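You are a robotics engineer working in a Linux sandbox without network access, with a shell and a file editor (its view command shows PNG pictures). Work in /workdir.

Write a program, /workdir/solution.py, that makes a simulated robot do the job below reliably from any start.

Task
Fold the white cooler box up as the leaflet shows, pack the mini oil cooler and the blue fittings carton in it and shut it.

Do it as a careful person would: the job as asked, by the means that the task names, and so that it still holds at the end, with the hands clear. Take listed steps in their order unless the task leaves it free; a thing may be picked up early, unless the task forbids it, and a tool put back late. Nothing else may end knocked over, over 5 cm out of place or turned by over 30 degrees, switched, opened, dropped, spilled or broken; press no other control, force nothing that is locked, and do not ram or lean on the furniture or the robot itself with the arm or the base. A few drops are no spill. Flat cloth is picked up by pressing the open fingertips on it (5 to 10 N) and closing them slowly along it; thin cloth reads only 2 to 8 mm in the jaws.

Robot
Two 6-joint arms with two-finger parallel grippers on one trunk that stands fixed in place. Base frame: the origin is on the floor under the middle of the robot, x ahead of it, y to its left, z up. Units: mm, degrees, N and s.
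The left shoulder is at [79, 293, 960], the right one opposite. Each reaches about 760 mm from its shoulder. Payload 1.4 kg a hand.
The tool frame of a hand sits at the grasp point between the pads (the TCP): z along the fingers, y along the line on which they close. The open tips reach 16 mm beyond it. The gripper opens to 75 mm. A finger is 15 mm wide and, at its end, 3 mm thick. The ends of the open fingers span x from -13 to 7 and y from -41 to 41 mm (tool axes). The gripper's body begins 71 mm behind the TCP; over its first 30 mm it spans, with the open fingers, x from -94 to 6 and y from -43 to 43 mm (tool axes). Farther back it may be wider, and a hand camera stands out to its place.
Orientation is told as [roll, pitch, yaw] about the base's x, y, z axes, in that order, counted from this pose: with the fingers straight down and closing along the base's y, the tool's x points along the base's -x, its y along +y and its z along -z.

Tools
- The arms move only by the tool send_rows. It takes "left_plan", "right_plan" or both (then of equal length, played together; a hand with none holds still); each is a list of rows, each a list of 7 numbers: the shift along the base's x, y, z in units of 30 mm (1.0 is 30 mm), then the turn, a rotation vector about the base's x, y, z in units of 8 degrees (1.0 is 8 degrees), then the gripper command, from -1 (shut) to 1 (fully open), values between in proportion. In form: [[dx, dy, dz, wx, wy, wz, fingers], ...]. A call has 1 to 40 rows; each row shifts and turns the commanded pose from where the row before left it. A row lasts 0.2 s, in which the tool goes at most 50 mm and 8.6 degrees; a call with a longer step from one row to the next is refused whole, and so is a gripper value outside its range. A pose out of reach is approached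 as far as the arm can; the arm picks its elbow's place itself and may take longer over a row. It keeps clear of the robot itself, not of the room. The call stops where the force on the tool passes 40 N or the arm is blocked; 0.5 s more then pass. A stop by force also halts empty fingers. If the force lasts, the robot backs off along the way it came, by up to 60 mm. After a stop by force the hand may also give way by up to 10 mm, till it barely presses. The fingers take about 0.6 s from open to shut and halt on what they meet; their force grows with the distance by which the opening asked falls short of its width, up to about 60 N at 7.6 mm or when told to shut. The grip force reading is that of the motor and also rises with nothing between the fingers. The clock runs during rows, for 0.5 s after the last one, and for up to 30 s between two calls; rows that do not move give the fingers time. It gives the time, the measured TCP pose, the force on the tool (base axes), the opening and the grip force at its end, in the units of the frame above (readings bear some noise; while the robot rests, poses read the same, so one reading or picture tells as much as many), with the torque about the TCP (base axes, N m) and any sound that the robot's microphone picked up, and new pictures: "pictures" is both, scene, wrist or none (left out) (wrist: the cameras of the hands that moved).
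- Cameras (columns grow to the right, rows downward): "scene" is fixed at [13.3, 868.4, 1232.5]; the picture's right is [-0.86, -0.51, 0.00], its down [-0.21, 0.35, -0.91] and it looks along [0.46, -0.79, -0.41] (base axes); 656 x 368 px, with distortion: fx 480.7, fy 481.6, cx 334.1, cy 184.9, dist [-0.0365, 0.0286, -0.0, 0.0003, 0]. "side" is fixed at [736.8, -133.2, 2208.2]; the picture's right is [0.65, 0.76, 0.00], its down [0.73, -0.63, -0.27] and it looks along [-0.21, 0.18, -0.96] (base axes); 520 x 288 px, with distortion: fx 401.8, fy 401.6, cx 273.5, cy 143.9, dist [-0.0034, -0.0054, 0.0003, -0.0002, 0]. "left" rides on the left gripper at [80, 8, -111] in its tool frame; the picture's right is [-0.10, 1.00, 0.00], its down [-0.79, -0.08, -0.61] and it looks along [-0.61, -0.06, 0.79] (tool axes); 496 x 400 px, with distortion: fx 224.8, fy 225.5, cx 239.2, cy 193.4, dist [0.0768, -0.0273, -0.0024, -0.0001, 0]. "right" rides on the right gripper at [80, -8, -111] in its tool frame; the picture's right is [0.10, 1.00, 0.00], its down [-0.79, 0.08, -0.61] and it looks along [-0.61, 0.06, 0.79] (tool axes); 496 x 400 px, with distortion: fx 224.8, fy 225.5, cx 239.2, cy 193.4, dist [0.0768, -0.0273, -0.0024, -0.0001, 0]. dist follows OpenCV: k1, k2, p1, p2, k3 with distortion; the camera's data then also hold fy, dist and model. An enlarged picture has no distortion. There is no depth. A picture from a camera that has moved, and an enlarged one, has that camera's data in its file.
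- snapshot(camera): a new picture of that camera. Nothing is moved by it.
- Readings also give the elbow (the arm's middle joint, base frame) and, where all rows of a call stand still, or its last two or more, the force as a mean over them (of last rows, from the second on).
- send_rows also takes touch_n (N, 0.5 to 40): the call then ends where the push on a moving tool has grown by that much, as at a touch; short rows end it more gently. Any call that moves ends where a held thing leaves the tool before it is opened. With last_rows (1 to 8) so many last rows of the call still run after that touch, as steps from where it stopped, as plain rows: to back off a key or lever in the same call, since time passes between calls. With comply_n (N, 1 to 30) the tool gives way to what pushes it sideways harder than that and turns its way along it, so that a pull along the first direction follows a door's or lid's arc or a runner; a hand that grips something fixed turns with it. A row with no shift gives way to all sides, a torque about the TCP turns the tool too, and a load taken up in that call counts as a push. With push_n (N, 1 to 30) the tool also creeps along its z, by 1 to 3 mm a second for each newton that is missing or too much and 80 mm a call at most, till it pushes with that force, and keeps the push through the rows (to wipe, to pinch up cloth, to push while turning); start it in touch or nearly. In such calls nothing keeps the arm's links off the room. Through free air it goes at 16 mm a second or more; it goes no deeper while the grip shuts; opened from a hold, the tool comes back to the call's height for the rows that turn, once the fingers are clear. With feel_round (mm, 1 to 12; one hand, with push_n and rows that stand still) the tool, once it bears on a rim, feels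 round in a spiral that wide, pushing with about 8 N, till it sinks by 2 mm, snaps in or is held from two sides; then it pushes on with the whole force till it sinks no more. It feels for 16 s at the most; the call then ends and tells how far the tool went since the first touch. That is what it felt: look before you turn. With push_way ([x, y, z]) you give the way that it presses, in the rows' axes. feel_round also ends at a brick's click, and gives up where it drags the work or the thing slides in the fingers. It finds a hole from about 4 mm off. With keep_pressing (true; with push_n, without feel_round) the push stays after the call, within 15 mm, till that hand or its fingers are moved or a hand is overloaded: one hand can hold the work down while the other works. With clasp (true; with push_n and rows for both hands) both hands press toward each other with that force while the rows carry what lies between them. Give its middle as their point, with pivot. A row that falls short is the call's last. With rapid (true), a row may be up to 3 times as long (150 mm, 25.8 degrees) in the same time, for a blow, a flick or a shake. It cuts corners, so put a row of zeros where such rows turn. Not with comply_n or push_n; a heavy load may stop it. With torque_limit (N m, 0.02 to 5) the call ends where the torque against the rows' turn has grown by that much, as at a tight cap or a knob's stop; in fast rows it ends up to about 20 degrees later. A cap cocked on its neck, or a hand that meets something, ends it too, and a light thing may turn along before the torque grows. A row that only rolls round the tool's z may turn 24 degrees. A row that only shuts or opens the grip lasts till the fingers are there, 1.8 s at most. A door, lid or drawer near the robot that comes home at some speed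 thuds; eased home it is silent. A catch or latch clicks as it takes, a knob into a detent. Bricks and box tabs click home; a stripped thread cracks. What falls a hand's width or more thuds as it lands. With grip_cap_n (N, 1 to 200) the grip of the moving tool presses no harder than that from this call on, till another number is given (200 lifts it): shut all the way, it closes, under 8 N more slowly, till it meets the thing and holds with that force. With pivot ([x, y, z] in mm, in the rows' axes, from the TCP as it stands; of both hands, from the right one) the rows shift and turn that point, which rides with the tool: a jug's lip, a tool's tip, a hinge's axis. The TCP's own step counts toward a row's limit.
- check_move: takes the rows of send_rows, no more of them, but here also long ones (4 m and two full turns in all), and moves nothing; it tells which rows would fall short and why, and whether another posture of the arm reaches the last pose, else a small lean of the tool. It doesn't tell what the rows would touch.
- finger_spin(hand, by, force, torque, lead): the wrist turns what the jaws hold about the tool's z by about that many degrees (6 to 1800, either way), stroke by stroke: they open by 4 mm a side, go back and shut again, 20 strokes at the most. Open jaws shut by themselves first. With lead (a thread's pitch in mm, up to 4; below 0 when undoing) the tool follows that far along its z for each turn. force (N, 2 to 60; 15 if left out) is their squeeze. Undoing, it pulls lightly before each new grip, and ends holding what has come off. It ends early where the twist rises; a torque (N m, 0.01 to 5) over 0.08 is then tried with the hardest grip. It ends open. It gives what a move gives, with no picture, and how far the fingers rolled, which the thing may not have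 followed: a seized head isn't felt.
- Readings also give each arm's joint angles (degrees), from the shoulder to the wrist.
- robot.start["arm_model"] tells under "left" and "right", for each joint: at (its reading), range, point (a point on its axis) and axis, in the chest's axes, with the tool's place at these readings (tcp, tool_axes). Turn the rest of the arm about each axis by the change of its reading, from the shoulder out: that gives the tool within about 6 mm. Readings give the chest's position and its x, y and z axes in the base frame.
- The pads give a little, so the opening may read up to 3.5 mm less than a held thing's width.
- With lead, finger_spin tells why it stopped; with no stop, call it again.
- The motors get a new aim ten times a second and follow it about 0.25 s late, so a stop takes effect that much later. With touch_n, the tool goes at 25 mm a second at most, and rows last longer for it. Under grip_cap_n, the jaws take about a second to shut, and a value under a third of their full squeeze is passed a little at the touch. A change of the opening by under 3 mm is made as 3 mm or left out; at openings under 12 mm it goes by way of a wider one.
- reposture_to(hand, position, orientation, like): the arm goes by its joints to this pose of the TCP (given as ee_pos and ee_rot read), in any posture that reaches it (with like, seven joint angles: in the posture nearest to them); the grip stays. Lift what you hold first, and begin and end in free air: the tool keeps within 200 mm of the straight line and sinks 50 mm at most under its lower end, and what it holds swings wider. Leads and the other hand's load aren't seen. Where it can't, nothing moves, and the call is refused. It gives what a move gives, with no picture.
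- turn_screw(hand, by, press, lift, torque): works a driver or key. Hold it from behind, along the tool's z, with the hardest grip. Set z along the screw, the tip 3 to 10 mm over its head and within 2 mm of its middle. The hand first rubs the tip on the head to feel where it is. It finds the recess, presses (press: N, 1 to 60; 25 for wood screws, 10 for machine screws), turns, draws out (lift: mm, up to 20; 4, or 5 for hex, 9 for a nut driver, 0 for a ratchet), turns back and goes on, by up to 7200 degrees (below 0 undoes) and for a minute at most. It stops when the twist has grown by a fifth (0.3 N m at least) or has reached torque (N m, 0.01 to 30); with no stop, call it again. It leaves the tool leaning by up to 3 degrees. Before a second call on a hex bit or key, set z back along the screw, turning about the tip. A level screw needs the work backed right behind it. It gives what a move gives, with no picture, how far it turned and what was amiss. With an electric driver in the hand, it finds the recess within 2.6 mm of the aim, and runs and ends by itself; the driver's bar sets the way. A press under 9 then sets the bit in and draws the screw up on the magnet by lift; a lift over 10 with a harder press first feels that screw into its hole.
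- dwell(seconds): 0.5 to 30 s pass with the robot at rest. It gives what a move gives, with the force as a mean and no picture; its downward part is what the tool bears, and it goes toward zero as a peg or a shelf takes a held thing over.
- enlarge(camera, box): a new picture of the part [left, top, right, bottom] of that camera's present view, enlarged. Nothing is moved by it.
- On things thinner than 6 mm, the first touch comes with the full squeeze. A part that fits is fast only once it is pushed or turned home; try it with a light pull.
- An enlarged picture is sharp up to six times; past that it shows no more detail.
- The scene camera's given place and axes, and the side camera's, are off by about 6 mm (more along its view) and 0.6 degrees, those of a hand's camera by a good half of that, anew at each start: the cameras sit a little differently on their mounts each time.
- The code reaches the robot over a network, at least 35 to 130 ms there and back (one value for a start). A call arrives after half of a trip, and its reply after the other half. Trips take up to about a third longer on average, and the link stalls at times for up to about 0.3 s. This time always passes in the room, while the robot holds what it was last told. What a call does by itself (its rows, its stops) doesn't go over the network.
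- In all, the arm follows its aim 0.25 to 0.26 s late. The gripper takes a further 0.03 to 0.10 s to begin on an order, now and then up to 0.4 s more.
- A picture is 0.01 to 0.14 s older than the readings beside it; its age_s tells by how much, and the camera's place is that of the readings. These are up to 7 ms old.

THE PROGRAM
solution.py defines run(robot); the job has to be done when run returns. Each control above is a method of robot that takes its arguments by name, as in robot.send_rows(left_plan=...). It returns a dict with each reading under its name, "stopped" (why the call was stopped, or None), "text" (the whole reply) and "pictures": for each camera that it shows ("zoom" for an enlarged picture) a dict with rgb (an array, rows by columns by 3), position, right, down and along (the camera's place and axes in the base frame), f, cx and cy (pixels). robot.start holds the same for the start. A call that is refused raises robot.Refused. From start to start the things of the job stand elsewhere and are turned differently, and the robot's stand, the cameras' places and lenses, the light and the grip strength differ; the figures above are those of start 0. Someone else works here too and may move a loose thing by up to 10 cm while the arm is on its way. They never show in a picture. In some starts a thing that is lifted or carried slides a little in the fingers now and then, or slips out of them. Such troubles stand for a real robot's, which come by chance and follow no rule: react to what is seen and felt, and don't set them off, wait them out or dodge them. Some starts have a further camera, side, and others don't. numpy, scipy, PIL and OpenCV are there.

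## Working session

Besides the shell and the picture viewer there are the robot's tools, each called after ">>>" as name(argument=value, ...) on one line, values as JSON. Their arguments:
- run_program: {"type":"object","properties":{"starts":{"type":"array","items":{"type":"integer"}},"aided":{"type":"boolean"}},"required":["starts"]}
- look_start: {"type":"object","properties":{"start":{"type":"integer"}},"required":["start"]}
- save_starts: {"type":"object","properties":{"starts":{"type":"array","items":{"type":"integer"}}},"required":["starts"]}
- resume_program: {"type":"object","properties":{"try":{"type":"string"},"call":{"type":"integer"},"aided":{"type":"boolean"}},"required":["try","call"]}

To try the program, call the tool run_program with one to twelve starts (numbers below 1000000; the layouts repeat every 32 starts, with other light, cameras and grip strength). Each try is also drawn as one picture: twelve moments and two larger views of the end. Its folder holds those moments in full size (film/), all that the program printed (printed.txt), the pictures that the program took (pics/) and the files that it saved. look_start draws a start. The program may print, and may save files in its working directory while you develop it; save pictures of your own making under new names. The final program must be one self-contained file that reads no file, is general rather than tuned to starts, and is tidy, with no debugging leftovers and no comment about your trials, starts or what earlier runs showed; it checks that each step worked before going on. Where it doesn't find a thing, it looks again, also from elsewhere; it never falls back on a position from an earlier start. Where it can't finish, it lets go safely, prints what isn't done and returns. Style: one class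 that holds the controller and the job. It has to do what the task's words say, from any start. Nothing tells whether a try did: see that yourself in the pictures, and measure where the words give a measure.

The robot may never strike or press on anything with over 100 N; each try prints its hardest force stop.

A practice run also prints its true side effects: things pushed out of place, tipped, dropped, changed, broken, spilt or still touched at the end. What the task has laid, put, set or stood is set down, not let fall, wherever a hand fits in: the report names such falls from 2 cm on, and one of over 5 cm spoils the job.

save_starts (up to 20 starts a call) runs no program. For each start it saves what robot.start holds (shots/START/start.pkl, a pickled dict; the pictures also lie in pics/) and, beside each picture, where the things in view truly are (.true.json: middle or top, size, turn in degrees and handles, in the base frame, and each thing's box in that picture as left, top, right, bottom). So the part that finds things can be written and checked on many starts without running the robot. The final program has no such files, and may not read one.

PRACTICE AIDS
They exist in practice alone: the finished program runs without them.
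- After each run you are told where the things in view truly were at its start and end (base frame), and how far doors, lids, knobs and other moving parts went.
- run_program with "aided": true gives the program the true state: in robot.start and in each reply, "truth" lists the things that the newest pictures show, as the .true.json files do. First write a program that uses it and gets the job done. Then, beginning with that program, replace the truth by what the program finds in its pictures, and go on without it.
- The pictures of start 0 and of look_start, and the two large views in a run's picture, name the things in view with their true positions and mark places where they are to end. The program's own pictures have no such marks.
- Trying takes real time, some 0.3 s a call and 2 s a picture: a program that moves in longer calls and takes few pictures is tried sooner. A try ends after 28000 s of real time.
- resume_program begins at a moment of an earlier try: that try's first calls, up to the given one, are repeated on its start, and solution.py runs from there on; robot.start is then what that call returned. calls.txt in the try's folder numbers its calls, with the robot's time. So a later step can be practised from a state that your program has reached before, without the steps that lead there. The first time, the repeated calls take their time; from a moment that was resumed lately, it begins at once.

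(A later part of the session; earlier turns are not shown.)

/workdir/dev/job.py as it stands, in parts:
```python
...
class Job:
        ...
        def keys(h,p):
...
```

```bash
cd /workdir; sed -n 240,474p dev/job.py
```

```text
            for lean in(12,24,36,48):
                out=[]
                for i,q in enumerate(P):
                    d=unit((q-BASE[h])*(1,1,0)); R=frame(d*cs(lean)[1]-UP*cs(lean)[0],-d)@rv([0,0,45 if h=='right' else -45]); off=corner(R,-UP)
                    v=P[min(i+1,4)]-P[max(i-1,0)]; out.append(Key(pose(q,R,off),press*(.5*v/(np.linalg.norm(v)+3)-UP),0,off,3))
                S=room(h,out)
                if S is not None: return lean,out,S.reshape(5,-1,4)
        K={h:{p:k for p in spots if(k:=keys(h,p))} for h in H}
        for(a,A),(b,B) in itertools.product(K['left'].items(),K['right'].items()):
            d=np.linalg.norm(np.subtract(a,b)); g=min(gap(x,y) for x,y in zip(A[2],B[2])); c=A[0]+B[0]-min(d,300)*.3+max(0,30-g)
            if d>180 and g>0 and(best is None or c<best[0]): best=(c,{'left':A[1],'right':B[1]},a,b)
        if best is None: raise Trouble('no way to slide the blank')
        K=best[1]; s.note('slide',best[0],best[2:]); s.rise(*H); s.goto({h:K[h][0].but(T=above(h,K[h][0].T,60),F=Z3) for h in H})
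        s.play({h:s.rows(h,touch_down(K[h][0].but(F=-press*UP))) for h in H})
        n=int(max(np.linalg.norm(K[h][4].T[:3,3]-K[h][0].T[:3,3]) for h in H)/45)+1
        s.play({h:s.rows(h,[K[h][0].but(rows=2)]+[k.but(rows=n) for k in K[h][1:]],99) for h in H})
        for i in range(3):
            0 and s.note([(K[h][4].T[:3,3]-s.true(h)[:3,3]).round() for h in H],[s.exerted(h).round() for h in H])
            if max(np.linalg.norm(ap(K[h][4].T,TIP)-ap(s.true(h),TIP)) for h in H)<6: break
            s.play({h:s.rows(h,[K[h][4].but(F=np.r_[np.clip(s.exerted(h)[:2],-.7*press,.7*press),-press],rows=4)]) for h in H})
        s.play({h:s.rows(h,[s.key[h].but(T=s.true(h),F=-press*UP,rows=2)],99) for h in H})
        s.B=goal; s.rise(*H); s.look(*H); s.show('slid')

    def hinge(s,name,a=0):
        """a point on the hinge, the way out along its panel and the way along the hinge"""
        par,p,u=HINGE[name]; u=s.V((*u,0.)); e=cross(u,UP)
        return s.P((*p,0))+e*a,u,e
    def obstacles(s,skip=()):
        C=cloud(s.ang,[n for n in SHAPE if n not in skip]); return s.P(C[C[:,2]>8])
    def clear(s,keys,obstacles,least=9):
        for k in keys:
            E=skin(k.w); W=ap(k.T,E)
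            if (W[:,2]-TABLE+.12*(E[:,2]-16)).min()<-3.5 or(len(obstacles) and dist(W,obstacles).min()<least): return False
        return True
    def solo(s,options,skip=()):
        """options: (cost, hand, function giving keys); the cheapest one that has room"""
        best=None; obstacles=s.obstacles(skip)
        for cost,h,make in sorted(options,key=lambda c:c[0]):
            if best and cost>=best[0]: break
            keys=make()
            if s.clear(keys,obstacles) and room(h,keys) is not None:
                cost+=max(0,20-min(slack(ik(h,k.T)) for k in keys))*.5
                if best is None or cost<best[0]: best=(cost,h,make)
        return best
    def approach(s,h,k):
        s.rise(*H); o=OTHER[h]
        s.goto({h:k.but(T=above(h,k.T,max(0,TABLE+75-ap(k.T,TIP)[2])),F=Z3,M=Z3),o:Key(PARK[o],w=s.key[o].w)})
    def nips(s,name,L,g,along,press,tops=(50,42,34)):
        def make(a,b,sg,top):
            p,u,e=s.hinge(name,a*sg)
            def key(phi,w,press=0,side=0,outer=0,up=0,**kw):
                c,sn=cs(phi); R=frame(u*sn-UP*c+e*np.tan(np.radians(b)),sg*e)
                off=np.array([corner(R,-UP)[0],-np.sign(R[:,1]@u)*(w/2+1.5+np.clip(phi/5,-1.5,1.5)),16])
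                return Key(pose(p-u*g+UP*(up+1.5),R,off),-press*UP-side*u,w,off,M=-e*outer*w/1000,**kw)
            w=L+g+7; f=press*.22
            return [key(-3,w,up=12),key(-3,w,1.5,rows=4),key(-3,w,press,0,6,rows=3),key(-3,w-9,press,f,4,shut=True,rows=6),
                    key(top/2,w-9,press,f,-4,shut=True),key(top,w-9,press,f,-4,shut=True),key(top,w+5,press,rows=2),key(top-15,w+8,rows=2),key(0,w+8,up=35)]
        return [(abs(a)*.05+abs(b)*.4+(50-top)*.4,h,partial(make,a,b,sg,top)) for h in H for a in along for b in(0,7,-7) for sg in(1,-1) for top in tops]
    def turns(s,name,L,start,over,along):
        """a flap is gripped by its faces and bent over; past 140 degrees it is pressed on with a slack grip"""
        depth=L*.75-13.7; rest=.64*over-7; far=min(over,142)
        def make(a,b,sg,skew):
            p,u,e=s.hinge(name,a)
            def key(th,w,r=L-depth,out=0,press=0,hand=None,**kw):
                c,sn=cs(th); d=u*c+UP*sn; n=UP*c-u*sn; z=rv(e*((hand or th)-th))@d
                R=frame(-z+e*np.tan(np.radians(b)),sg*e); off=corner(R,-z)*(1,0,1)
                return Key(pose(p+d*r+n*out,R,off),-press*UP,w,off,**kw)
            th=max(start+skew,40); c,sn=cs(th-start); w=22; grip=dict(shut=True,press=3); ready=dict(r=L*c-depth,out=w/2-L*sn-4.5)
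            return [key(th,w,ready['r']+depth+6,ready['out']),key(th,w,**ready,rows=4),key(th,3,rows=5,shut=True),*[key(t,3,**grip) for t in np.linspace(th,far-4,3)[1:]],
                    key(min(over,154),3,shut=True,press=26 if over>140 else 3,hand=far,rows=5),key(far-8,3,**grip,rows=3),key(rest,3,**grip),key(rest,20,rows=2),key(rest,20,L+12)]
        return [(abs(a)*.05+abs(b)*.2+skew*.2,h,partial(make,a,b,sg,skew)) for h in H for a in along for b in(0,12,-12,25,-25,35,-35) for sg in(1,-1) for skew in(15,28)]
    def nip(s,name,L,g=6,along=(0,),press=22,squeeze=13,skip=(),tops=(50,42,34)):
        best=s.solo(s.nips(name,L,g,along,press,tops),[name,*skip])
        if best is None: raise Trouble('no posture to lift '+name)
        _,h,make=best; s.note('nip',name,h,make.args); K=make(); s.approach(h,K[0]); s.move(h,K[0]); s.settle(h)
        s.move(h,*K[1:3]); s.move(h,*K[3:6],grip_cap_n=squeeze); s.show('top',h); s.move(h,*K[6:],grip_cap_n=200); s.look(h); s.show('nipped',h)
    def turn(s,name,L,over,along=(0,),dwell=6):
        best=s.solo(s.turns(name,L,s.ang[name],over,along),[name]+[n for n in HINGE if HINGE[n][0]==name])
        if best is None: raise Trouble('no posture to turn '+name)
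        _,h,make=best; s.note('turn',name,h,make.args); K=make(); s.approach(h,K[0]); s.move(h,K[0]); s.settle(h)
        s.move(h,K[1]); s.move(h,*K[2:5],grip_cap_n=50); s.move(h,K[5],grip_cap_n=50 if over<150 else 14); s.show('over',h); s.call('dwell',seconds=dwell)
        s.move(h,*K[6:],grip_cap_n=40); s.look(h); s.show('turned',h)
    def flattens(s,name,along,g=45):
        """one finger holds the lid down, the other lays a standing flap flat on it"""
        start=s.ang[name]
        def make(a,b,sg):
            p,u,e=s.hinge(name,a)
            def key(tip,press=0,outer=0,up=0,**kw):
                w=np.hypot(tip[0]+g,tip[1]); c,sn=(tip[0]+g)/w,tip[1]/w; R=frame(u*sn-UP*c+e*np.tan(np.radians(b)),sg*e)
                off=np.array([corner(R,-UP)[0],-np.sign(R[:,1]@u)*(w/2+1.5),16])
                return Key(pose(p-u*g+UP*(up+1.5),R,off),-press*UP,w,off,M=-e*outer*w/1000,**kw)
            wide=(36*cs(start)[0]+13,19); clear=(6,19)
            return [key(wide,up=38),key(wide,up=10,rows=2),key(wide,1.5,rows=3),key(wide,14,rows=3),key((-10,20),16,3,rows=4),key((-19,12),18,7,rows=3),key((-21,0),22,16,rows=4),
                    key((-19,12),16,4,rows=3),key((-10,20),12,rows=2),key(clear,10,rows=3),key(clear,rows=2),key(clear,up=40,rows=2)]
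        return [(abs(a)*.05+abs(b)*.3,h,partial(make,a,b,sg)) for h in H for a in along for b in(0,8,-8,16,-16) for sg in(1,-1)]
    def flatten(s,name,along=(0,20,-20)):
        best=s.solo(s.flattens(name,along),[name])
        if best is None: raise Trouble('no posture to press '+name)
        _,h,make=best; s.note('flatten',name,h,make.args); K=make(); s.approach(h,K[0]); s.move(h,K[0]); s.settle(h)
        s.move(h,*K[1:5]); s.show('a',h); s.move(h,K[5]); s.show('b',h); s.move(h,K[6]); s.show('flat',h); s.call('dwell',seconds=3); s.move(h,*K[7:]); s.look(h); s.show('flattened',h)
    def ears(s,name,full=152):
        side,(x,y),(_,out)=HINGE[name]; way=np.sign(x); start,up=s.ang[name],s.ang[side]
        def make(b,sg,gain,over):
            def key(th,w,at=None,upright=88,depth=15,**kw):
                T=lambda th:s.B@panel(name,{side:upright,name:th}); R=T(th)[:3,:3]@frame((-way,np.tan(np.radians(b))*out,0),(0,sg*out,0))
                return Key(pose(ap(T(th if at is None else at),(way*(134.4-depth),y+out*(31+4*(sg>0)),0)),R),Z3,w,**kw)
            first=start+gain; rest=.57*over-2; back=max(rest,first)
            return [key(first,30,start,up,-14),key(first,30,start,up,rows=3),key(first,3,rows=5,shut=True),*[key(t,3,shut=True) for t in np.linspace(first,over,6)[1:]],
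                    *[key(t,3,upright=up,shut=True) for t in np.linspace(over,back,3)[1:]],key(back,20,rest,up,rows=2),key(back,20,rest,up,-16)]
        return [((full-over)*.1+25*(over<full)+abs(b)*.2+gain*.15,h,partial(make,b,sg,gain,over)) for h in H for b in(0,12,-12,24,-24) for sg in(1,-1) for gain in(0,28)
                for over in(full,120,95,70) if over>start*1.75+40 or over==full]
    def ear(s,name):
        spots=[(0,0),(50,0),(-50,0),(0,185),(0,-94),(50,185),(-50,185),(0,94),(0,265)]
        h,make=s.team(s.ears(name),partial(s.pins,spots,12,[cloud({**s.ang,name:b},[name]) for b in(45,90,150)]))
        K=make(); s.move(h,K[0]); s.settle(h); s.move(h,K[1]); s.move(h,*K[2:8],grip_cap_n=30); s.call('dwell',seconds=4)
        s.move(h,*K[8:],grip_cap_n=200); s.look(h); s.show('turned',h)
    def rolls(s):
        def make(a,b,sg):
            _,u,e=s.hinge('FW')
            def key(p,n,lam,w,F,**kw):
                c,sn=cs(lam); R=frame(-u*sn-UP*c+e*np.tan(np.radians(b)),sg*e); y=-np.sign(R[:,1]@u)
                return Key(pose(p,R,off:=(corner(R,-UP)[0],y*(w/2+1.5+np.clip(4*y*R[:,1]@n,-1.5,1.5)),16)),F,w,off,**kw)
            def face(th,top,inner,r):
                T=s.B@panel('IW',{'FW':th,'WT':top,'IW':inner}); return ap(T,(a,-123.5-r,-1.5)),T[:3,2]
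            def push(th,top,inner,r,f,lam=38,out=None,hold=0):
                p,n=face(th,top,inner,r); w=0 if out is None else((s.P((a,-73.1-out,0))-p)@u)/cs(lam)[0]
                return key(p,n,lam,w,n*f-u*hold,rows=2)
            low=lambda y,z,**kw:key(s.P((a,y,z)),-u,38,0,Z3,**kw)
            astride=lambda y,z,lam,f:key(s.P((a,y,z)),u,lam,y+75,-f*UP-2*u,rows=4)
            return [low(-176,6),low(-159,6,rows=4),push(8,7,29,33,2),push(28,12,38,30,2.5),push(58,12,38,27,2.5),push(88,11,36,25,3),
                    push(91,11,55,25,5,25,9),push(91,11,79,26,6,15,7,1.5),astride(-43,40,10,11),astride(-47,24,4,10),astride(-47,22,0,4).but(shut=True,rows=6)]
        return [(abs(a)*.05+abs(b)*.15,h,partial(make,a,b,sg)) for h in H for a in(0,20,-20) for b in(0,12,-12,25,-25) for sg in(1,-1)]
    def roll(s):
        spots=[(0,30),(40,30),(-40,30),(0,10)]
        h,make=s.team(s.rolls(),partial(s.pins,spots,22,[cloud({**s.ang,'FW':90,'WT':b},['FW','IW']) for b in(0,45,90)]))
        K=make(); s.note(make.args); s.move(h,K[0]); s.settle(h)
        for k in K[1:]:
            s.move(h,k)
            if K.index(k) in(4,5,6,7): s.settle(h,4,1)
            s.show('%s'%ap(inv(s.B)@k.T,k.off)[1:].round(),h)
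        s.move(h,K[-1].but(shut=True,rows=5),grip_cap_n=30); s.show('shut',h)
    def carries(s,goal):
        mid=TF(None,(0,55,0)); Bs=[lerp(s.B@mid,goal@mid,t)@inv(mid) for t in np.linspace(0,1,5)]
        def make(side,a,b,sg):
            way=HINGE[side][2][0]; T=panel(side,s.ang); R=T[:3,:3]@frame((-way,np.tan(np.radians(b)),0),(0,sg,0))
            key=lambda B,w,depth=18,**kw:Key(B@pose(ap(T,(way*(136.5-depth),a,0)),R),w=w,**kw)
            return [key(Bs[0],26,-14),key(Bs[0],26,rows=3),key(Bs[0],3,rows=5,shut=True),*[key(B,3,F=-1.5*UP,shut=True,rows=2) for B in Bs[1:]],key(goal,22,rows=2),key(goal,22,-14)]
        return [(abs(b)*.1+abs(a-20)*.05,h,partial(make,side,a,b,sg)) for h in H for side in('RS','LS') for a in(20,-25,0) for b in(0,15,-15,30,-30) for sg in(1,-1)]
    def carry(s,goal):
        best=s.solo(s.carries(goal),list(HINGE))
        if best is None: raise Trouble('no posture to move the box')
        _,h,make=best; s.note('carry',h,make.args); K=make(); s.approach(h,K[0]); s.move(h,K[0]); s.settle(h)
        s.move(h,K[1]); s.move(h,*K[2:7],grip_cap_n=30); s.settle(h,3,1); s.move(h,*K[7:],grip_cap_n=200); s.B=goal; s.look(h); s.show('carried',h)
    def shifts(s,name,goal):
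        """a thing is taken by its long sides and set down at the goal, either way round"""
        at=s.goods[name]; size=GOODS[name]
        def make(b,sg,end):
            G=TF(frame((np.tan(np.radians(b)),0,-1),(sg,0,0)))@TF(None,-TIP); G=TF(None,(0,0,9))@G; to=goal@TF(rv(UP*end)); wide=size[1]+24
            key=lambda T,z,w,**kw:Key(TF(None,UP*z)@T@G,w=w,**kw); held=dict(w=size[1],shut=True)
            return [key(at,36,wide),key(at,0,wide,rows=4),key(at,0,rows=5,**held),key(at,75,rows=3,**held),key(to,75,**held),key(to,52,**held),
                    key(to,4,rows=5,**held),key(to,0,F=-2*UP,rows=3,**held),key(to,0,size[1]+7,rows=2),key(to,50,size[1]+7,rows=4)]
        return [(abs(b)*.2+20*(h=='left'),h,partial(make,b,sg,end)) for h in H for b in(0,12,-12,24,-24,36,-36) for sg in(1,-1) for end in(0,180)]
    def shift(s,name,goal):
        best=s.solo(s.shifts(name,goal),list(HINGE))
        if best is None: raise Trouble('no posture to move the '+name)
        _,h,make=best; s.note('shift',h,make.args); K=make(); s.approach(h,K[0]); s.move(h,K[0]); s.settle(h)
        s.move(h,K[1]); s.move(h,K[2],grip_cap_n=25); s.move(h,K[3]); s.show('lifted',h); s.goto({h:K[4]}); s.move(h,K[5]); s.settle(h)
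        s.move(h,*K[6:8]); s.show('set',h); s.move(h,*K[8:],grip_cap_n=200); s.look(h); s.show('packed',h)
    def lifts(s,top=68):
        """the lid is raised by one of its standing flaps"""
        start=s.ang['BW']
        def make(name,a,b,sg,share):
            _,p,u=HINGE[name]; u=np.array((*u,0.)); e=cross(u,UP); T=lambda th:s.B@panel(name,{**s.ang,'BW':th})
            R=T(start)[:3,:3]@frame(-u+e*np.tan(np.radians(b)),sg*e)
            def key(th,w,depth=16,pull=0,**kw):
                c,sn=cs(th); return Key(pose(ap(T(th),np.r_[p,0]+u*(36.5-depth)+e*a),rv(s.V((share*(th-start),0,0)))@R),s.V((0,-sn,c))*pull,w,**kw)
            rest=.6*top-8
            return [key(start,26,-14),key(start,26,rows=3),key(start,3,rows=5,shut=True),*[key(t,3,pull=2,rows=2,shut=True) for t in np.linspace(start,top,5)[1:]],
                    key(rest,3,rows=3,shut=True),key(rest,22,rows=2),key(rest,22,-14)]
        return ([(abs(b)*.15+abs(a)*.05,h,partial(make,'TK',a,b,sg,.72)) for h in H for a in(0,35,-35) for b in(0,15,-15,30,-30) for sg in(1,-1)]+
                [(abs(b)*.1+share*5,h,partial(make,n,0,b*way,sg,share)) for h in H for n,way in(('RW',1),('LW',-1)) for b in(0,-15) for sg in(1,-1) for share in(.15,.4)])
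    def lift(s):
        h,make=s.team(s.lifts(),partial(s.pins,s.packed(),16,[cloud({**s.ang,'BW':70},['LID','TK','RW','LW'])]))
        K=make(); s.note(make.args); s.move(h,K[0]); s.settle(h); s.move(h,K[1]); s.move(h,*K[2:5],grip_cap_n=20); s.show('half',*H); s.move(h,*K[5:7]); s.show('top',*H); s.call('dwell',seconds=3)
        s.move(h,*K[7:],grip_cap_n=200); s.look(h); s.show('lifted',h)
    def packed(s): return [ap(inv(s.B)@s.goods[n],(x*GOODS[n][0],0,26)) for x in(0,.25,-.25) for n in GOODS]
    def shuts(s):
        start=s.ang['BW']+s.ang['LID']
        def make(a,b,spin,lam):
            c,sn=cs(lam); R=frame(s.V((np.tan(np.radians(b)),-sn,-c)),s.V((0,1,0)))@rv(UP*spin)
            def key(th,f=2,back=0,up=0,**kw):
                T=s.B@panel('LID',{'BW':min(th,90),'LID':max(0,th-90)})
                if th<90-lam: n=s.V((0,-c,sn)); off=leading(R,n,25)-(0,0,25); p=ap(T,(a,250,0)); f=s.V((0,-f,0))/cs(th)[1]
                else: n=T[:3,2]; off=corner(R,n); p=ap(T,(a,np.interp(th,(70,105),(226,200)),-1.5)); f=n*f
                return Key(pose(p-n*back+UP*up,R,off),f,0,off,**kw)
            return [key(start,0,45,24),key(start,0,10,rows=3),*[key(t,1.6,rows=2) for t in np.linspace(start+4,90,4)],*[key(t,2.5,rows=2) for t in(105,120,135,150)]]
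        return [(abs(b)*.15+abs(a)*.1+abs(lam-32)*.3,h,partial(make,a,b,spin,lam)) for h in H for a in(0,30,-30) for b in(0,15,-15,30,-30,40) for spin in(90,-90,180) for lam in(32,40)]
    def tucks(s):
        """one fingertip bends the tuck flap and draws it down behind the front wall; the other keeps the lid down and presses it home"""
        rest=s.ang['TK']; r=24
        def make(a,b,spin):
            def span(C,I,F,inner=False,**kw):
                d=s.B[:3,:3].T@(I-C); w=np.hypot(*d[1:])-1.5; R=s.slant(np.degrees(np.arctan2(d[2],d[1])),b,spin); y=np.sign(R[:,1]@(I-C))
                off=np.array([corner(R,-UP)[0],y*(w/2+1.5 if inner else -w/2),16])
                return Key(pose(I if inner else C,R,off),F,w,off,**kw)
            def key(th,flap,gap,back=0,**kw):
                wall=90 if gap is None else 87; ang={'BW':wall,'LID':th-wall,'TK':flap}; T=s.B@panel('TK',ang); c,sn=cs(flap)
                N=120*np.clip((flap-rest)/(98-rest),0,1)/r; F=T[:3,2]*N+T[:3,1]*((230-N*r-N*133*c)/133/sn)
                C=ap(T,(a,249.7+r,-1.5))+UP*back
                return span(C,C+s.V((0,46,36)) if gap is None else ap(s.B@panel('LID',ang),(a,206,-1.5-gap)),F*(back==0),**kw)
            def home(th,y,z,f,up=0,**kw):
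                return span(s.P((a,y,z+up)),ap(s.B@panel('LID',{'BW':89,'LID':th-89}),(a,206,-1.5))+UP*up,-f*UP,True,**kw)
            return [key(150,rest,None,25),key(150,rest,None,8),key(152,rest+8,None,rows=4),key(153,78,8,rows=6),key(154,90,4,rows=3),key(157,100,2,rows=3),key(163,103,1,rows=3),key(170,100,0,rows=4),
                    home(173,-67,56,3,rows=4),home(182,-72,54,5,rows=4),home(182,-72,54,11,rows=3),home(182,-72,54,0,45,rows=8)]
        return [(abs(a)*.1+abs(b)*.15,h,partial(make,a,b,spin)) for h in H for a in(0,20,-20) for b in(0,12,-12,24,-24) for spin in(1,-1)]
    def stops(s):
        """the shut fingers stand on the table behind the back wall"""
        def make(a,b,spin):
            R=s.slant(-32,b,spin); off=corner(R,-UP); key=lambda y,z,f=0,**kw:Key(pose(s.P((a,y,z)),R,off),-f*UP,0,off,**kw)
            return [key(92,80),key(88,5,rows=2),key(78,3,rows=3),key(78,-1.5,2,rows=2),key(78,-1.5,16,rows=3)]
        return [(abs(a)*.1+abs(b)*.15,h,partial(make,a,b,spin)) for h in H for a in(0,20,-20) for b in(0,15,-15,28,-28) for spin in(1,-1)]
    def shut(s):
        h,make=s.team(s.shuts(),s.ramps,10); o=OTHER[h]
        K=make(); s.note(make.args); s.move(h,K[0]); s.settle(h); s.move(h,*K[1:4]); s.show('up',h); s.move(h,*K[4:10]); s.show('pushed',*H)
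        if s.tang['LID']<45: raise Trouble('missed')
        make=s.solo([c for c in s.tucks() if c[1]==o],list(HINGE))[2]; G=make(); s.note(make.args)
        make=s.solo([c for c in s.stops() if c[1]==h],list(HINGE))[2]; S=make(); s.note(make.args)
        k=s.pin.but(F=Z3,rows=2); s.holder=None; s.move(o,k,k.but(T=k.T@TF(None,(0,0,-75)),rows=3),G[0]); s.move(o,G[1]); s.settle(o); s.show('near',*H)
        s.move(o,G[2]); s.show('touch',*H)
        k=K[9].but(F=Z3,rows=4); s.move(h,k.but(T=TF(None,UP*25)@k.T),S[0].but(T=TF(None,UP*40)@S[0].T),*S[:2]); s.settle(h); s.show('left',*H); s.move(h,*S[2:]); s.show('stop',*H)
        for i,k in enumerate(G[3:],3):
            s.move(o,k); a=s.tang; s.show('g%d %s'%(i,ap(inv(s.B)@k.T,k.off)[1:].round())+' tip %s'%ap(panel('TK',a),(0,286,-1.5))[1:].round(),o)
            if i in(4,5,6): s.settle(o,1.5,3); s.show('  settled tip %s'%ap(panel('TK',a),(0,286,-1.5))[1:].round(),o)
            if i==8: s.move(h,S[3].but(F=Z3,rows=2),S[1],S[0]); s.goto({h:Key(PARK[h])})
            if i==10: s.call('dwell',seconds=8)
```

```bash
cd /workdir; cat dev/aid.py dev/dry.py dev/lg.py; cat solution.py; sed -n 1,60p dev/ctl.py
```

```text
"""dev subclass: truth instead of perception, offline arm model, logging"""
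import pickle,copy
from job import *
import ctl
np.set_printoptions(precision=1,suppress=True,linewidth=200)
class Aid(Job):
    def __init__(s,robot,tag='10'):
        M=pickle.load(open('/workdir/dev/model.pkl','rb')); s.model={h:M[tag,h] for h in H}; s.tang={}; s.log=[('start',{},robot.start,{})]
        super().__init__(robot); s.see(robot.start); s.look(); s.edge=245
    def see(s,r):
        o=type('o',(),{})(); o.ang=s.tang; ctl.Ctl.see(o,r)
        if hasattr(o,'Bt'): s.Bt,s.tb=o.Bt,o.tb
        if 'truth' in r:
            s.T=o.T; s.__dict__.setdefault('goods',{}).update({n:boxT(*s.T[n]['centre'][:2],s.T[n]['yaw'],s.T[n]['centre'][2]-13) for n in GOODS if n in s.T})
    def look(s,*h): s.B=s.Bt; s.ang={n:s.tang.get(n,0) for n in HINGE}
    def true(s,h,T=None):
        X=s.model[h]; q=joints(s.last,h) if T is None else ik(h,T)
        return T if q is None else twist(X[3])@fk(h,q+X[0]+X[1]*grav(h,q))
    def raw(s,h,T):
        X=s.model[h]; q=ik(h,inv(twist(X[3]))@T)
        return T if q is None else fk(h,q-X[0]-X[1]*grav(h,q))
    def call(s,name,**kw):
        r=super().call(name,**kw); s.see(r)
        for k,v in r.items():
            if 'sound' in k or 'heard' in k: print('   SOUND',k,v)
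        s.log.append((name,kw,r,copy.deepcopy({k:getattr(s,k) for k in('cmd','bias','sgn','key','holder','pin','B','tang')}))); return r
    def resume(s,run,n):
        s.log=pickle.load(open('/workdir/runs/%s/log.pkl'%run,'rb'))[:n+1]; t=s.tang; g=s.goods; [s.see(e[2]) for e in s.log]; s.__dict__.update(copy.deepcopy(s.log[n][3])); s.tang.update(t); s.look()
    def save(s): pickle.dump(s.log,open('log.pkl','wb'))
    def note(s,*a): print('  ',*a)
    def show(s,tag,*hs):
        o='%d t%.0f %s'%(len(s.log)-1,s.last['time'],tag)
        for h in hs: o+=' %s%s F%s w%.0f'%(h[0],s.tip(h),(-s.B[:3,:3].T@np.array(s.last[h+'_wrist_force'])).round(),s.last[h+'_width'])
        was=getattr(s,'shown',{}); s.shown=dict(s.tang)
        o+=' '+' '.join('%s%.0f'%(k,v) for k,v in s.tang.items() if abs(v-was.get(k,0))>.9)+' B%d,%d,%d,%d,%d'%(*s.tb[0],s.tb[1],s.tb[2])
        print(' '.join(o.replace('.0,',',').replace('. ',' ').replace('.]',']').split()))
"""kinematic dry run: python3 dev/dry.py START [RUN CALL]"""
import sys,pickle,json,glob,runpy,os,copy,time
sys.path.insert(0,'/workdir/dev')
from geo import *
import aid
class Dry:
    class Refused(Exception): pass
    def __init__(s,n):
        s.start=pickle.load(open(f'/workdir/shots/{n}/start.pkl','rb')); T={}
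        for f in glob.glob(f'/workdir/shots/{n}/pics/*.true.json'):
            for t in json.load(open(f))['things']: T[t['name']]=t
        s.start['truth']=list(T.values())
        if len(sys.argv)>2:
            for e in pickle.load(open(f'/workdir/runs/{sys.argv[2]}/log.pkl','rb'))[:int(sys.argv[3])+1]: s.start.update(e[2])
        s.T={h:toolT(s.start,h) for h in('left','right')}; s.w={'left':75.,'right':75.}; s.n=0; s.t=0
        if len(sys.argv)>2: s.T=copy.deepcopy(e[3]['cmd'])
    def reply(s):
        r={k:v for k,v in s.start.items() if k not in('arm_model','pictures','heard')}; s.n+=1; r['time']=s.t; r['stopped']=None
        for h,T in s.T.items():
            r[h+'_ee_pos']=T[:3,3].tolist(); r[h+'_ee_rot']=R2rpy(T[:3,:3]).tolist(); r[h+'_width']=s.w[h]
            q=ik(h,T); r[h+'_joint angles']=np.insert(q if q is not None else np.zeros(6),2,0).tolist()
        return r
    def send_rows(s,**k):
        for h in [h for h in s.T if h+'_plan' in k]:
            assert 1<=len(k[h+'_plan'])<=40; worst=99; n=len(k[h+'_plan'])
            for r in k[h+'_plan']:
                r=np.array(r); assert np.linalg.norm(r[:3])*30<=50 and np.linalg.norm(r[3:6])*8<=8.6,r
                s.T[h]=TF(rv(r[3:6]*8)@s.T[h][:3,:3],s.T[h][:3,3]+30*r[:3]); s.w[h]=(r[6]+1)*37.5; m=margin(h,s.T[h])
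                if m<worst: worst=m; q=ik(h,s.T[h])
            if worst<.5: print('### call',s.n+1,h,'margin',round(worst,1),q,s.T[h][:3,3])
        s.t+=n*.2+.6; return s.reply()
    def dwell(s,seconds): s.t+=seconds; return s.reply()
    def snapshot(s,camera): return s.reply()
FAKE=eval(os.environ.get('ANG','{}'))
def look(s,*h):
    if not hasattr(s,'B'): s.B=s.Bt
    s.ang={n:s.tang.get(n,0) for n in aid.HINGE}; s.ang.update(FAKE)
aid.Aid.see0=aid.Aid.see; aid.Aid.look=look; aid.Aid.show=lambda *a:None; aid.Aid.settle=lambda *a,**k:None
os.makedirs('/tmp/dry',exist_ok=True); os.chdir('/tmp/dry'); t=time.time()
rb=Dry(int(sys.argv[1])); runpy.run_path('/workdir/solution.py')['run'](rb); print('dry ok',rb.n,'calls, sim %.0f s, cpu %.0f s'%(rb.t,time.time()-t))
import sys,pickle; sys.path.insert(0,'/workdir/dev')
from aid import *
run,a,b=sys.argv[1],int(sys.argv[2]),int(sys.argv[3]); hs=[{'l':'left','r':'right'}[c] for c in (sys.argv[4] if len(sys.argv)>4 else 'lr')]
L=pickle.load(open(f'/workdir/runs/{run}/log.pkl','rb'))
class R: start=L[0][2]
d=Aid(R)
for i,e in enumerate(L[:b+1]):
    r=e[2]; d.see(r); d.last.update(r)
    if i<max(a,1): continue
    st=e[3]; B=d.Bt; o='%d %s'%(i,e[0][:5])
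    for h in hs:
        k=st['key'][h]
        o+=' %s%s want%s F%s FF%s w%.0f'%(h[0],ap(inv(B)@d.true(h),k.off).round(),ap(inv(B)@k.T,k.off).round(),(-B[:3,:3].T@np.array(d.last[h+'_wrist_force'])).round(),(B[:3,:3].T@k.F).round(),d.last[h+'_width'])
    print(' '.join(o.replace('. ',' ').replace('.]',']').split()),' '.join('%s%.0f'%(k,v) for k,v in d.tang.items() if abs(v)>1.5),d.tb[0],d.tb[1])
import sys; sys.path.insert(0,'/workdir/dev')
from aid import *
def run(robot):
    s=Aid(robot); s.resume('061_start10',257)
    try:
        s.ang['TK']=52; s.shut(); s.call('dwell',seconds=10); s.show('end')
    except Trouble as e: print('TROUBLE',e)
    finally: s.save()
import pickle,time,copy
from geo import *
np.set_printoptions(precision=1,suppress=True,linewidth=200)
KJ=np.array([80,80,80,18,11,10.]); H=('left','right'); FR=np.array([.25,.85,.55,.55,.5,.4])
SHORT={'left side':'LS','right side':'RS','left front ear':'LF','right front ear':'RF','left back ear':'LB','right back ear':'RB','front wall':'FW','wall top':'WT','inner wall':'IW','back wall':'BW','lid':'LID','left lid wing':'LW','right lid wing':'RW','lid flap':'TK'}
def lerp(A,B,s):
    return TF(rv(logR(B[:3,:3]@A[:3,:3].T)*s)@A[:3,:3],A[:3,3]*(1-s)+B[:3,3]*s)
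def frame(z,x=None,y=None):
    z=unit(z)
    if x is None: x=np.cross(y,z)
    x=unit(np.asarray(x,float)-z*(z@np.asarray(x,float))); return np.c_[x,np.cross(z,x),z]
class Ctl:
    def __init__(s,robot):
        s.r=robot; s.last=dict(robot.start); s.log=[('start',{},robot.start,{})]
        s.g={h:robot.start[h+'_width'] for h in H}
        s.cmd={h:toolT(robot.start,h) for h in H}
        s.dR={h:np.eye(3) for h in H}; s.dp={h:np.zeros(3) for h in H}
        s.want={h:s.cmd[h].copy() for h in H}; s.sgn={h:np.zeros(6) for h in H}; s.mount={}; s.model=None; s.F={h:np.zeros(3) for h in H}; s.off={h:np.array([0,0,16.]) for h in H}; s.bias={h:np.zeros(3) for h in H}; s.ang={}; s.quiet=False; s.B=None
        s.see(robot.start)
    def see(s,r):
        if 'truth' not in r: return
        T=truth_box(r['truth']); s.T=T
        for n,k in SHORT.items():
            if n in T: s.ang[k]=T[n]['now']
        if '' in T:
            b=T['']; c=np.array(b['centre'][:2]); a=b['yaw']; s.tb=(b['centre'],b['yaw'],b.get('tilt'))
            s.Bt=boxT(c[0],c[1],a)
            PV={'left side':(-91.5,0),'right side':(91.5,0),'front wall':(0,-71.6),'back wall':(0,71.5)}
            A=[(0,0)]+[PV[n] for n in PV if n in T]; Bp=[c]+[T[n]['pivot'][:2] for n in PV if n in T]
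            if len(A)>2:
                A=np.array(A,float);Bp=np.array(Bp,float); z=((Bp-Bp.mean(0))@[1,1j]*np.conj((A-A.mean(0))@[1,1j])).sum(); z/=abs(z)
                o=Bp.mean(0)@[1,1j]-z*(A.mean(0)@[1,1j]); s.Bt=boxT(o.real,o.imag,np.degrees(np.angle(z)))
    def call(s,name,**kw):
        r=getattr(s.r,name)(**kw)
        if 'left_ee_pos' in r: s.last.update(r)
        s.see(r)
        s.log.append((name,kw,r,{h:s.cmd[h].copy() for h in H},copy.deepcopy({k:getattr(s,k) for k in('want','F','g','sgn','off','B','bias','ang')})))
        return r
    def resume(s,run,n):
        L=pickle.load(open('/workdir/runs/%s/log.pkl'%run,'rb'))[:n+1]; e=L[n]; s.log=L; s.cmd=e[3]
        if len(e)>4:
            a=s.ang; s.__dict__.update(e[4]); s.ang.update(a)
        else:
            s.B=s.Bt; s.g={h:0 for h in H}
        if len(e)>4 and e[2].get('stopped'):
            for h in H:
                if h+'_plan' in e[1]: s.cmd[h]=s.read(h); s.want[h]=s.read(h)
    def save(s): pickle.dump(s.log,open('log.pkl','wb'))
    def read(s,h): return toolT(s.last,h)
    def true(s,h,T=None):
        T=s.read(h) if T is None else T
        if s.model:
            X=s.model[h]; q=ik(h,T)
            if q is None: return T
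            return twist(X[3])@fk(h,q+X[0]+X[1]*grav(h,q))
        return TF(s.dR[h]@T[:3,:3],T[:3,3]+s.dp[h])
    def raw(s,h,T):
        if s.model:
            A=T
            for i in range(3): A=T@inv(s.true(h,A))@A if False else A@inv(s.true(h,A))@T
```

```bash
cd /workdir; cat dev/mont.py dev/ortho.py dev/lay.py; ls shots/10 shots/10/pics; python3 - <<'E'
import pickle
s=pickle.load(open('/workdir/shots/10/start.pkl','rb'))
print(s.keys()); 
for k,v in s['pictures'].items(): print(k,{a:(b if a!='rgb' else b.shape) for a,b in v.items()})
E
cat shots/10/pics/*scene.true.json | head -c 2500; nproc; free -g
```

```text
import sys
from PIL import Image, ImageDraw
def mont(files,out,cols=3,scale=1.0,labels=None):
    ims=[Image.open(f).convert('RGB') for f in files]
    w=int(max(i.width for i in ims)*scale);h=int(max(i.height for i in ims)*scale)
    rows=(len(ims)+cols-1)//cols
    M=Image.new('RGB',(w*cols,h*rows))
    for k,i in enumerate(ims):
        i=i.resize((int(i.width*scale),int(i.height*scale)),Image.LANCZOS)
        ImageDraw.Draw(i).text((3,3),labels[k] if labels else '/'.join(files[k].split('/')[-3:]),fill=(255,255,0))
        M.paste(i,((k%cols)*w,(k//cols)*h))
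    M.save(out)
if __name__=='__main__':
    mont(sys.argv[4:],sys.argv[1],int(sys.argv[2]),float(sys.argv[3]))
import pickle,numpy as np,cv2
L=pickle.load(open('runs/005_start0/log.pkl','rb'))
Z=[r['pictures']['zoom'] for n,k,r in L if n=='enlarge' and k['camera']=='side'][:6]
a=np.radians(-20.4); X=np.array([np.cos(a),np.sin(a),0]);Y=np.array([-np.sin(a),np.cos(a),0])
S=4
us=np.arange(-160,160,1/S);vs=np.arange(-190,310,1/S)
V,U=np.meshgrid(vs,us)
P=np.array([494,169,743])+U[...,None]*X+V[...,None]*Y
acc=np.zeros(U.shape+(3,));W=np.zeros(U.shape)
for c in Z:
    d=P-c['position'];z=d@c['along'];x=c['cx']+c['f']*(d@c['right'])/z;y=c['cy']+c['f']*(d@c['down'])/z
    h,w=c['rgb'].shape[:2]
    wt=np.clip(np.minimum(np.minimum(x,w-1-x),np.minimum(y,h-1-y)),0,30)
    acc+=cv2.remap(c['rgb'],x.astype('f4'),y.astype('f4'),cv2.INTER_CUBIC)*wt[...,None];W+=wt
im=(acc/np.maximum(W,1e-6)[...,None]).astype('u1')
cv2.imwrite('dev/ortho.png',im[...,::-1])
f=im.astype(float); ch=cv2.GaussianBlur(f[...,2]/(f[...,0]+1),(0,0),1.0)
g=cv2.GaussianBlur(f.mean(2),(0,0),1.0)
print(g[640,800],g[40,800])
m=(g>135).astype('u1')
cs,hi=cv2.findContours(m,cv2.RETR_CCOMP,cv2.CHAIN_APPROX_NONE)
for c in sorted(cs,key=cv2.contourArea)[::-1][:6]:
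    if cv2.contourArea(c)<500: continue
    p=cv2.approxPolyDP(c,2.5,True)[:,0]
    print(cv2.contourArea(c)/16,[(round(us[j],1),round(vs[i],1)) for i,j in p.tolist()].__repr__().replace('np.float64',''))
import pickle,sys; sys.path.insert(0,'dev')
from geo import *
S=2.6; xs=np.arange(860,120,-S); ys=np.arange(620,-420,-S); Y,X=np.meshgrid(ys,xs); P=np.stack([X,Y,X*0+741],-1)
ims=[]
for n in range(20):
    c=pickle.load(open(f'shots/{n}/start.pkl','rb'))['pictures']['side']
    uv=project(c,ap(inv(camT(c)),P)).astype('f4'); im=cv2.remap(c['rgb'],uv[...,0],uv[...,1],cv2.INTER_CUBIC)
    for x in range(200,900,100): cv2.line(im,(0,int((860-x)/S)),(8 if x!=400 else 1000,int((860-x)/S)),(255,0,0),1)
    for y in range(-400,700,100): cv2.line(im,(int((620-y)/S),0),(int((620-y)/S),8 if y else 1000),(255,0,0),1)
    cv2.putText(im,str(n),(12,22),0,.6,(255,255,0),2); ims.append(im)
cv2.imwrite('dev/m1.png',np.vstack([np.hstack(ims[i:i+4]) for i in range(0,20,4)])[...,::-1])
shots/10:
pics
start.pkl

shots/10/pics:
000_left.json
000_left.png
000_left.true.json
000_right.json
000_right.png
000_right.true.json
000_scene.json
000_scene.png
000_scene.true.json
000_side.json
000_side.png
000_side.true.json
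dict_keys(['stopped', 'text', 'time', 'left_ee_pos', 'left_ee_rot', 'left_wrist_force', 'left_moment', 'left_width', 'left_grip_force', 'left_joint angles', 'left_elbow', 'right_ee_pos', 'right_ee_rot', 'right_wrist_force', 'right_moment', 'right_width', 'right_grip_force', 'right_joint angles', 'right_elbow', 'chest position', 'chest axes', 'pictures', 'arm_model'])
scene {'position': array([  62.5, -721.1, 1067.7]), 'right': array([ 0.8536, -0.521 ,  0.    ]), 'down': array([-0.1363, -0.2233, -0.9652]), 'along': array([ 0.5028,  0.8239, -0.2616]), 'f': 480.7, 'cx': 334.1, 'cy': 184.9, 'fy': 481.6, 'dist': array([-0.0365,  0.0286, -0.    ,  0.0003,  0.    ]), 'model': 'radial', 'age_s': 0.02, 'rgb': (368, 656, 3)}
right {'position': array([ 221.9, -261.2, 1134.7]), 'right': array([-0.1033,  0.9946,  0.0117]), 'down': array([0.7843, 0.0741, 0.6159]), 'along': array([ 0.6118,  0.0728, -0.7877]), 'f': 224.8, 'cx': 239.2, 'cy': 193.4, 'fy': 225.5, 'dist': array([ 0.0768, -0.0273, -0.0024, -0.0001,  0.    ]), 'model': 'radial', 'age_s': 0.044, 'rgb': (400, 496, 3)}
left {'position': array([ 214.5,  417.7, 1060.9]), 'right': array([0.0906, 0.9959, 0.0042]), 'down': array([ 0.7923, -0.0747,  0.6056]), 'along': array([ 0.6034, -0.0515, -0.7958]), 'f': 224.8, 'cx': 239.2, 'cy': 193.4, 'fy': 225.5, 'dist': array([ 0.0768, -0.0273, -0.0024, -0.0001,  0.    ]), 'model': 'radial', 'age_s': 0.045, 'rgb': (400, 496, 3)}
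side {'position': array([ 338. ,  197.9, 1778.3]), 'right': array([-0.8742, -0.4856,  0.    ]), 'down': array([-0.4558,  0.8206, -0.3449]), 'along': array([ 0.1675, -0.3015, -0.9386]), 'f': 401.8, 'cx': 273.5, 'cy': 143.9, 'fy': 401.6, 'dist': array([-0.0034, -0.0054,  0.0003, -0.0002,  0.    ]), 'model': 'radial', 'age_s': 0.045, 'rgb': (288, 520, 3)}
{"time_s": 0.0, "things": [{"name": "white cooler box", "centre": [433.0, -16.0, 741.0], "size": [183.0, 143.0, 3.0], "yaw": -72.0, "tilt": 0, "foot_top_z": [740.0, 743.0], "box": [241, 221, 371, 270]}, {"name": "mini oil cooler", "centre": [583.0, -263.0, 753.0], "size": [140.0, 48.0, 26.0], "yaw": 40.0, "tilt": 0, "foot_top_z": [740.0, 766.0], "box": [449, 245, 487, 298]}, {"name": "white cooler box inside", "top": [435.0, -15.0, 743.0], "size": [156.0, 106.0], "yaw": -72.0}, {"name": "blue fittings carton", "centre": [413.0, -254.0, 753.0], "size": [80.0, 34.0, 26.0], "yaw": 122.0, "tilt": 0, "foot_top_z": [740.0, 766.0], "box": [343, 275, 408, 316]}, {"name": "folded blue t-shirt", "centre": [482.0, 516.0, 769.0], "size": [286.0, 372.0, 20.0], "yaw": -89.0, "tilt": 0, "foot_top_z": [756.0, 781.0], "box": [149, 151, 298, 189]}, {"name": "folded blue t-shirt", "centre": [490.0, 507.0, 749.0], "size": [286.0, 372.0, 20.0], "yaw": -91.0, "tilt": 0, "foot_top_z": [736.0, 762.0], "box": [155, 173, 300, 197]}, {"name": "white cooler box right front ear", "centre": [377.0, -154.0, 741.0], "handles": [[355.0, -157.0, 741.0]], "moves": "turns", "axis": [-0.31, 0.95, 0.0], "pivot": [404.0, -146.0, 741.0], "now": -0.0, "shut_open": [90.0, 0.0], "box": [293, 270, 338, 290]}, {"name": "white cooler box inner wall", "centre": [295.0, -61.0, 741.0], "handles": [[282.0, -66.0, 741.0]], "moves": "turns", "axis": [-0.31, 0.95, 0.0], "pivot":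 [316.0, -54.0, 741.0], "now": 0.0, "shut_open": [90.0, 0.0], "box": [198, 250, 292, 292]}, {"name": "white cooler box wall top", "centre": [319.0, -53.0, 741.0], "moves": "turns", "axis": [-0.31, 0.95, 0.0], "pivot": [322.0, -52.0, 741.0], "now": -0.0, "shut_open": [90.0, 0.0], "box": [218, 249, 294, 282]}, {"name": "white cooler box right side", "centre": [469.0, -124.0, 741.0], "moves": "turns", "axis": [-0.95, -0.31, 0.0], "pivot": [462.0, -102.0, 741.0], "now": 0.0, "shut_open": [90.0, 0.0], "box": [318, 244, 391, 279]}, {"name": "white cooler box front wall", "centre": [344.0, -45.0, 741.0], "moves": "turns", "axis": [-0.31, 0.95, 0.0], "pivot": [365.0, -38.0, 741.0], "now": -0.0, "shut_open": [90.0, 0.0], "box": [220, 241, 317, 281]}, {"name": "white cooler box left side", "centre": [397.0, 93.0, 741.0], "moves": "turns", "axis": [0.95, 0.31, 0.0], "pivot": [404.0, 71.0, 741.0], "now": 0.0, "shut_open": [90.0, 0.0], "box": [228, 216, 295, 241]}, {"name": "white cooler box left back ear", "centre": [486.0, 122.0, 741.0], "handle2
               total        used        free      shared  buff/cache   available
Mem:               3           0           3           0           0           3
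Swap:              0           0           0
```

```bash
cd /workdir; python3 - <<'E'
import cv2,numpy as np,glob
rows=[]
for n in (0,3,7,10,13,17):
    ims=[cv2.imread(glob.glob(f'shots/{n}/pics/*_{c}.png')[0]) for c in('scene','left','right')]
    ims=[cv2.resize(i,(int(i.shape[1]*250/i.shape[0]),250),interpolation=cv2.INTER_AREA) for i in ims]
    rows.append(np.hstack(ims))
cv2.imwrite('/tmp/m.png',np.vstack(rows))
E
```

```text
(no output)
```

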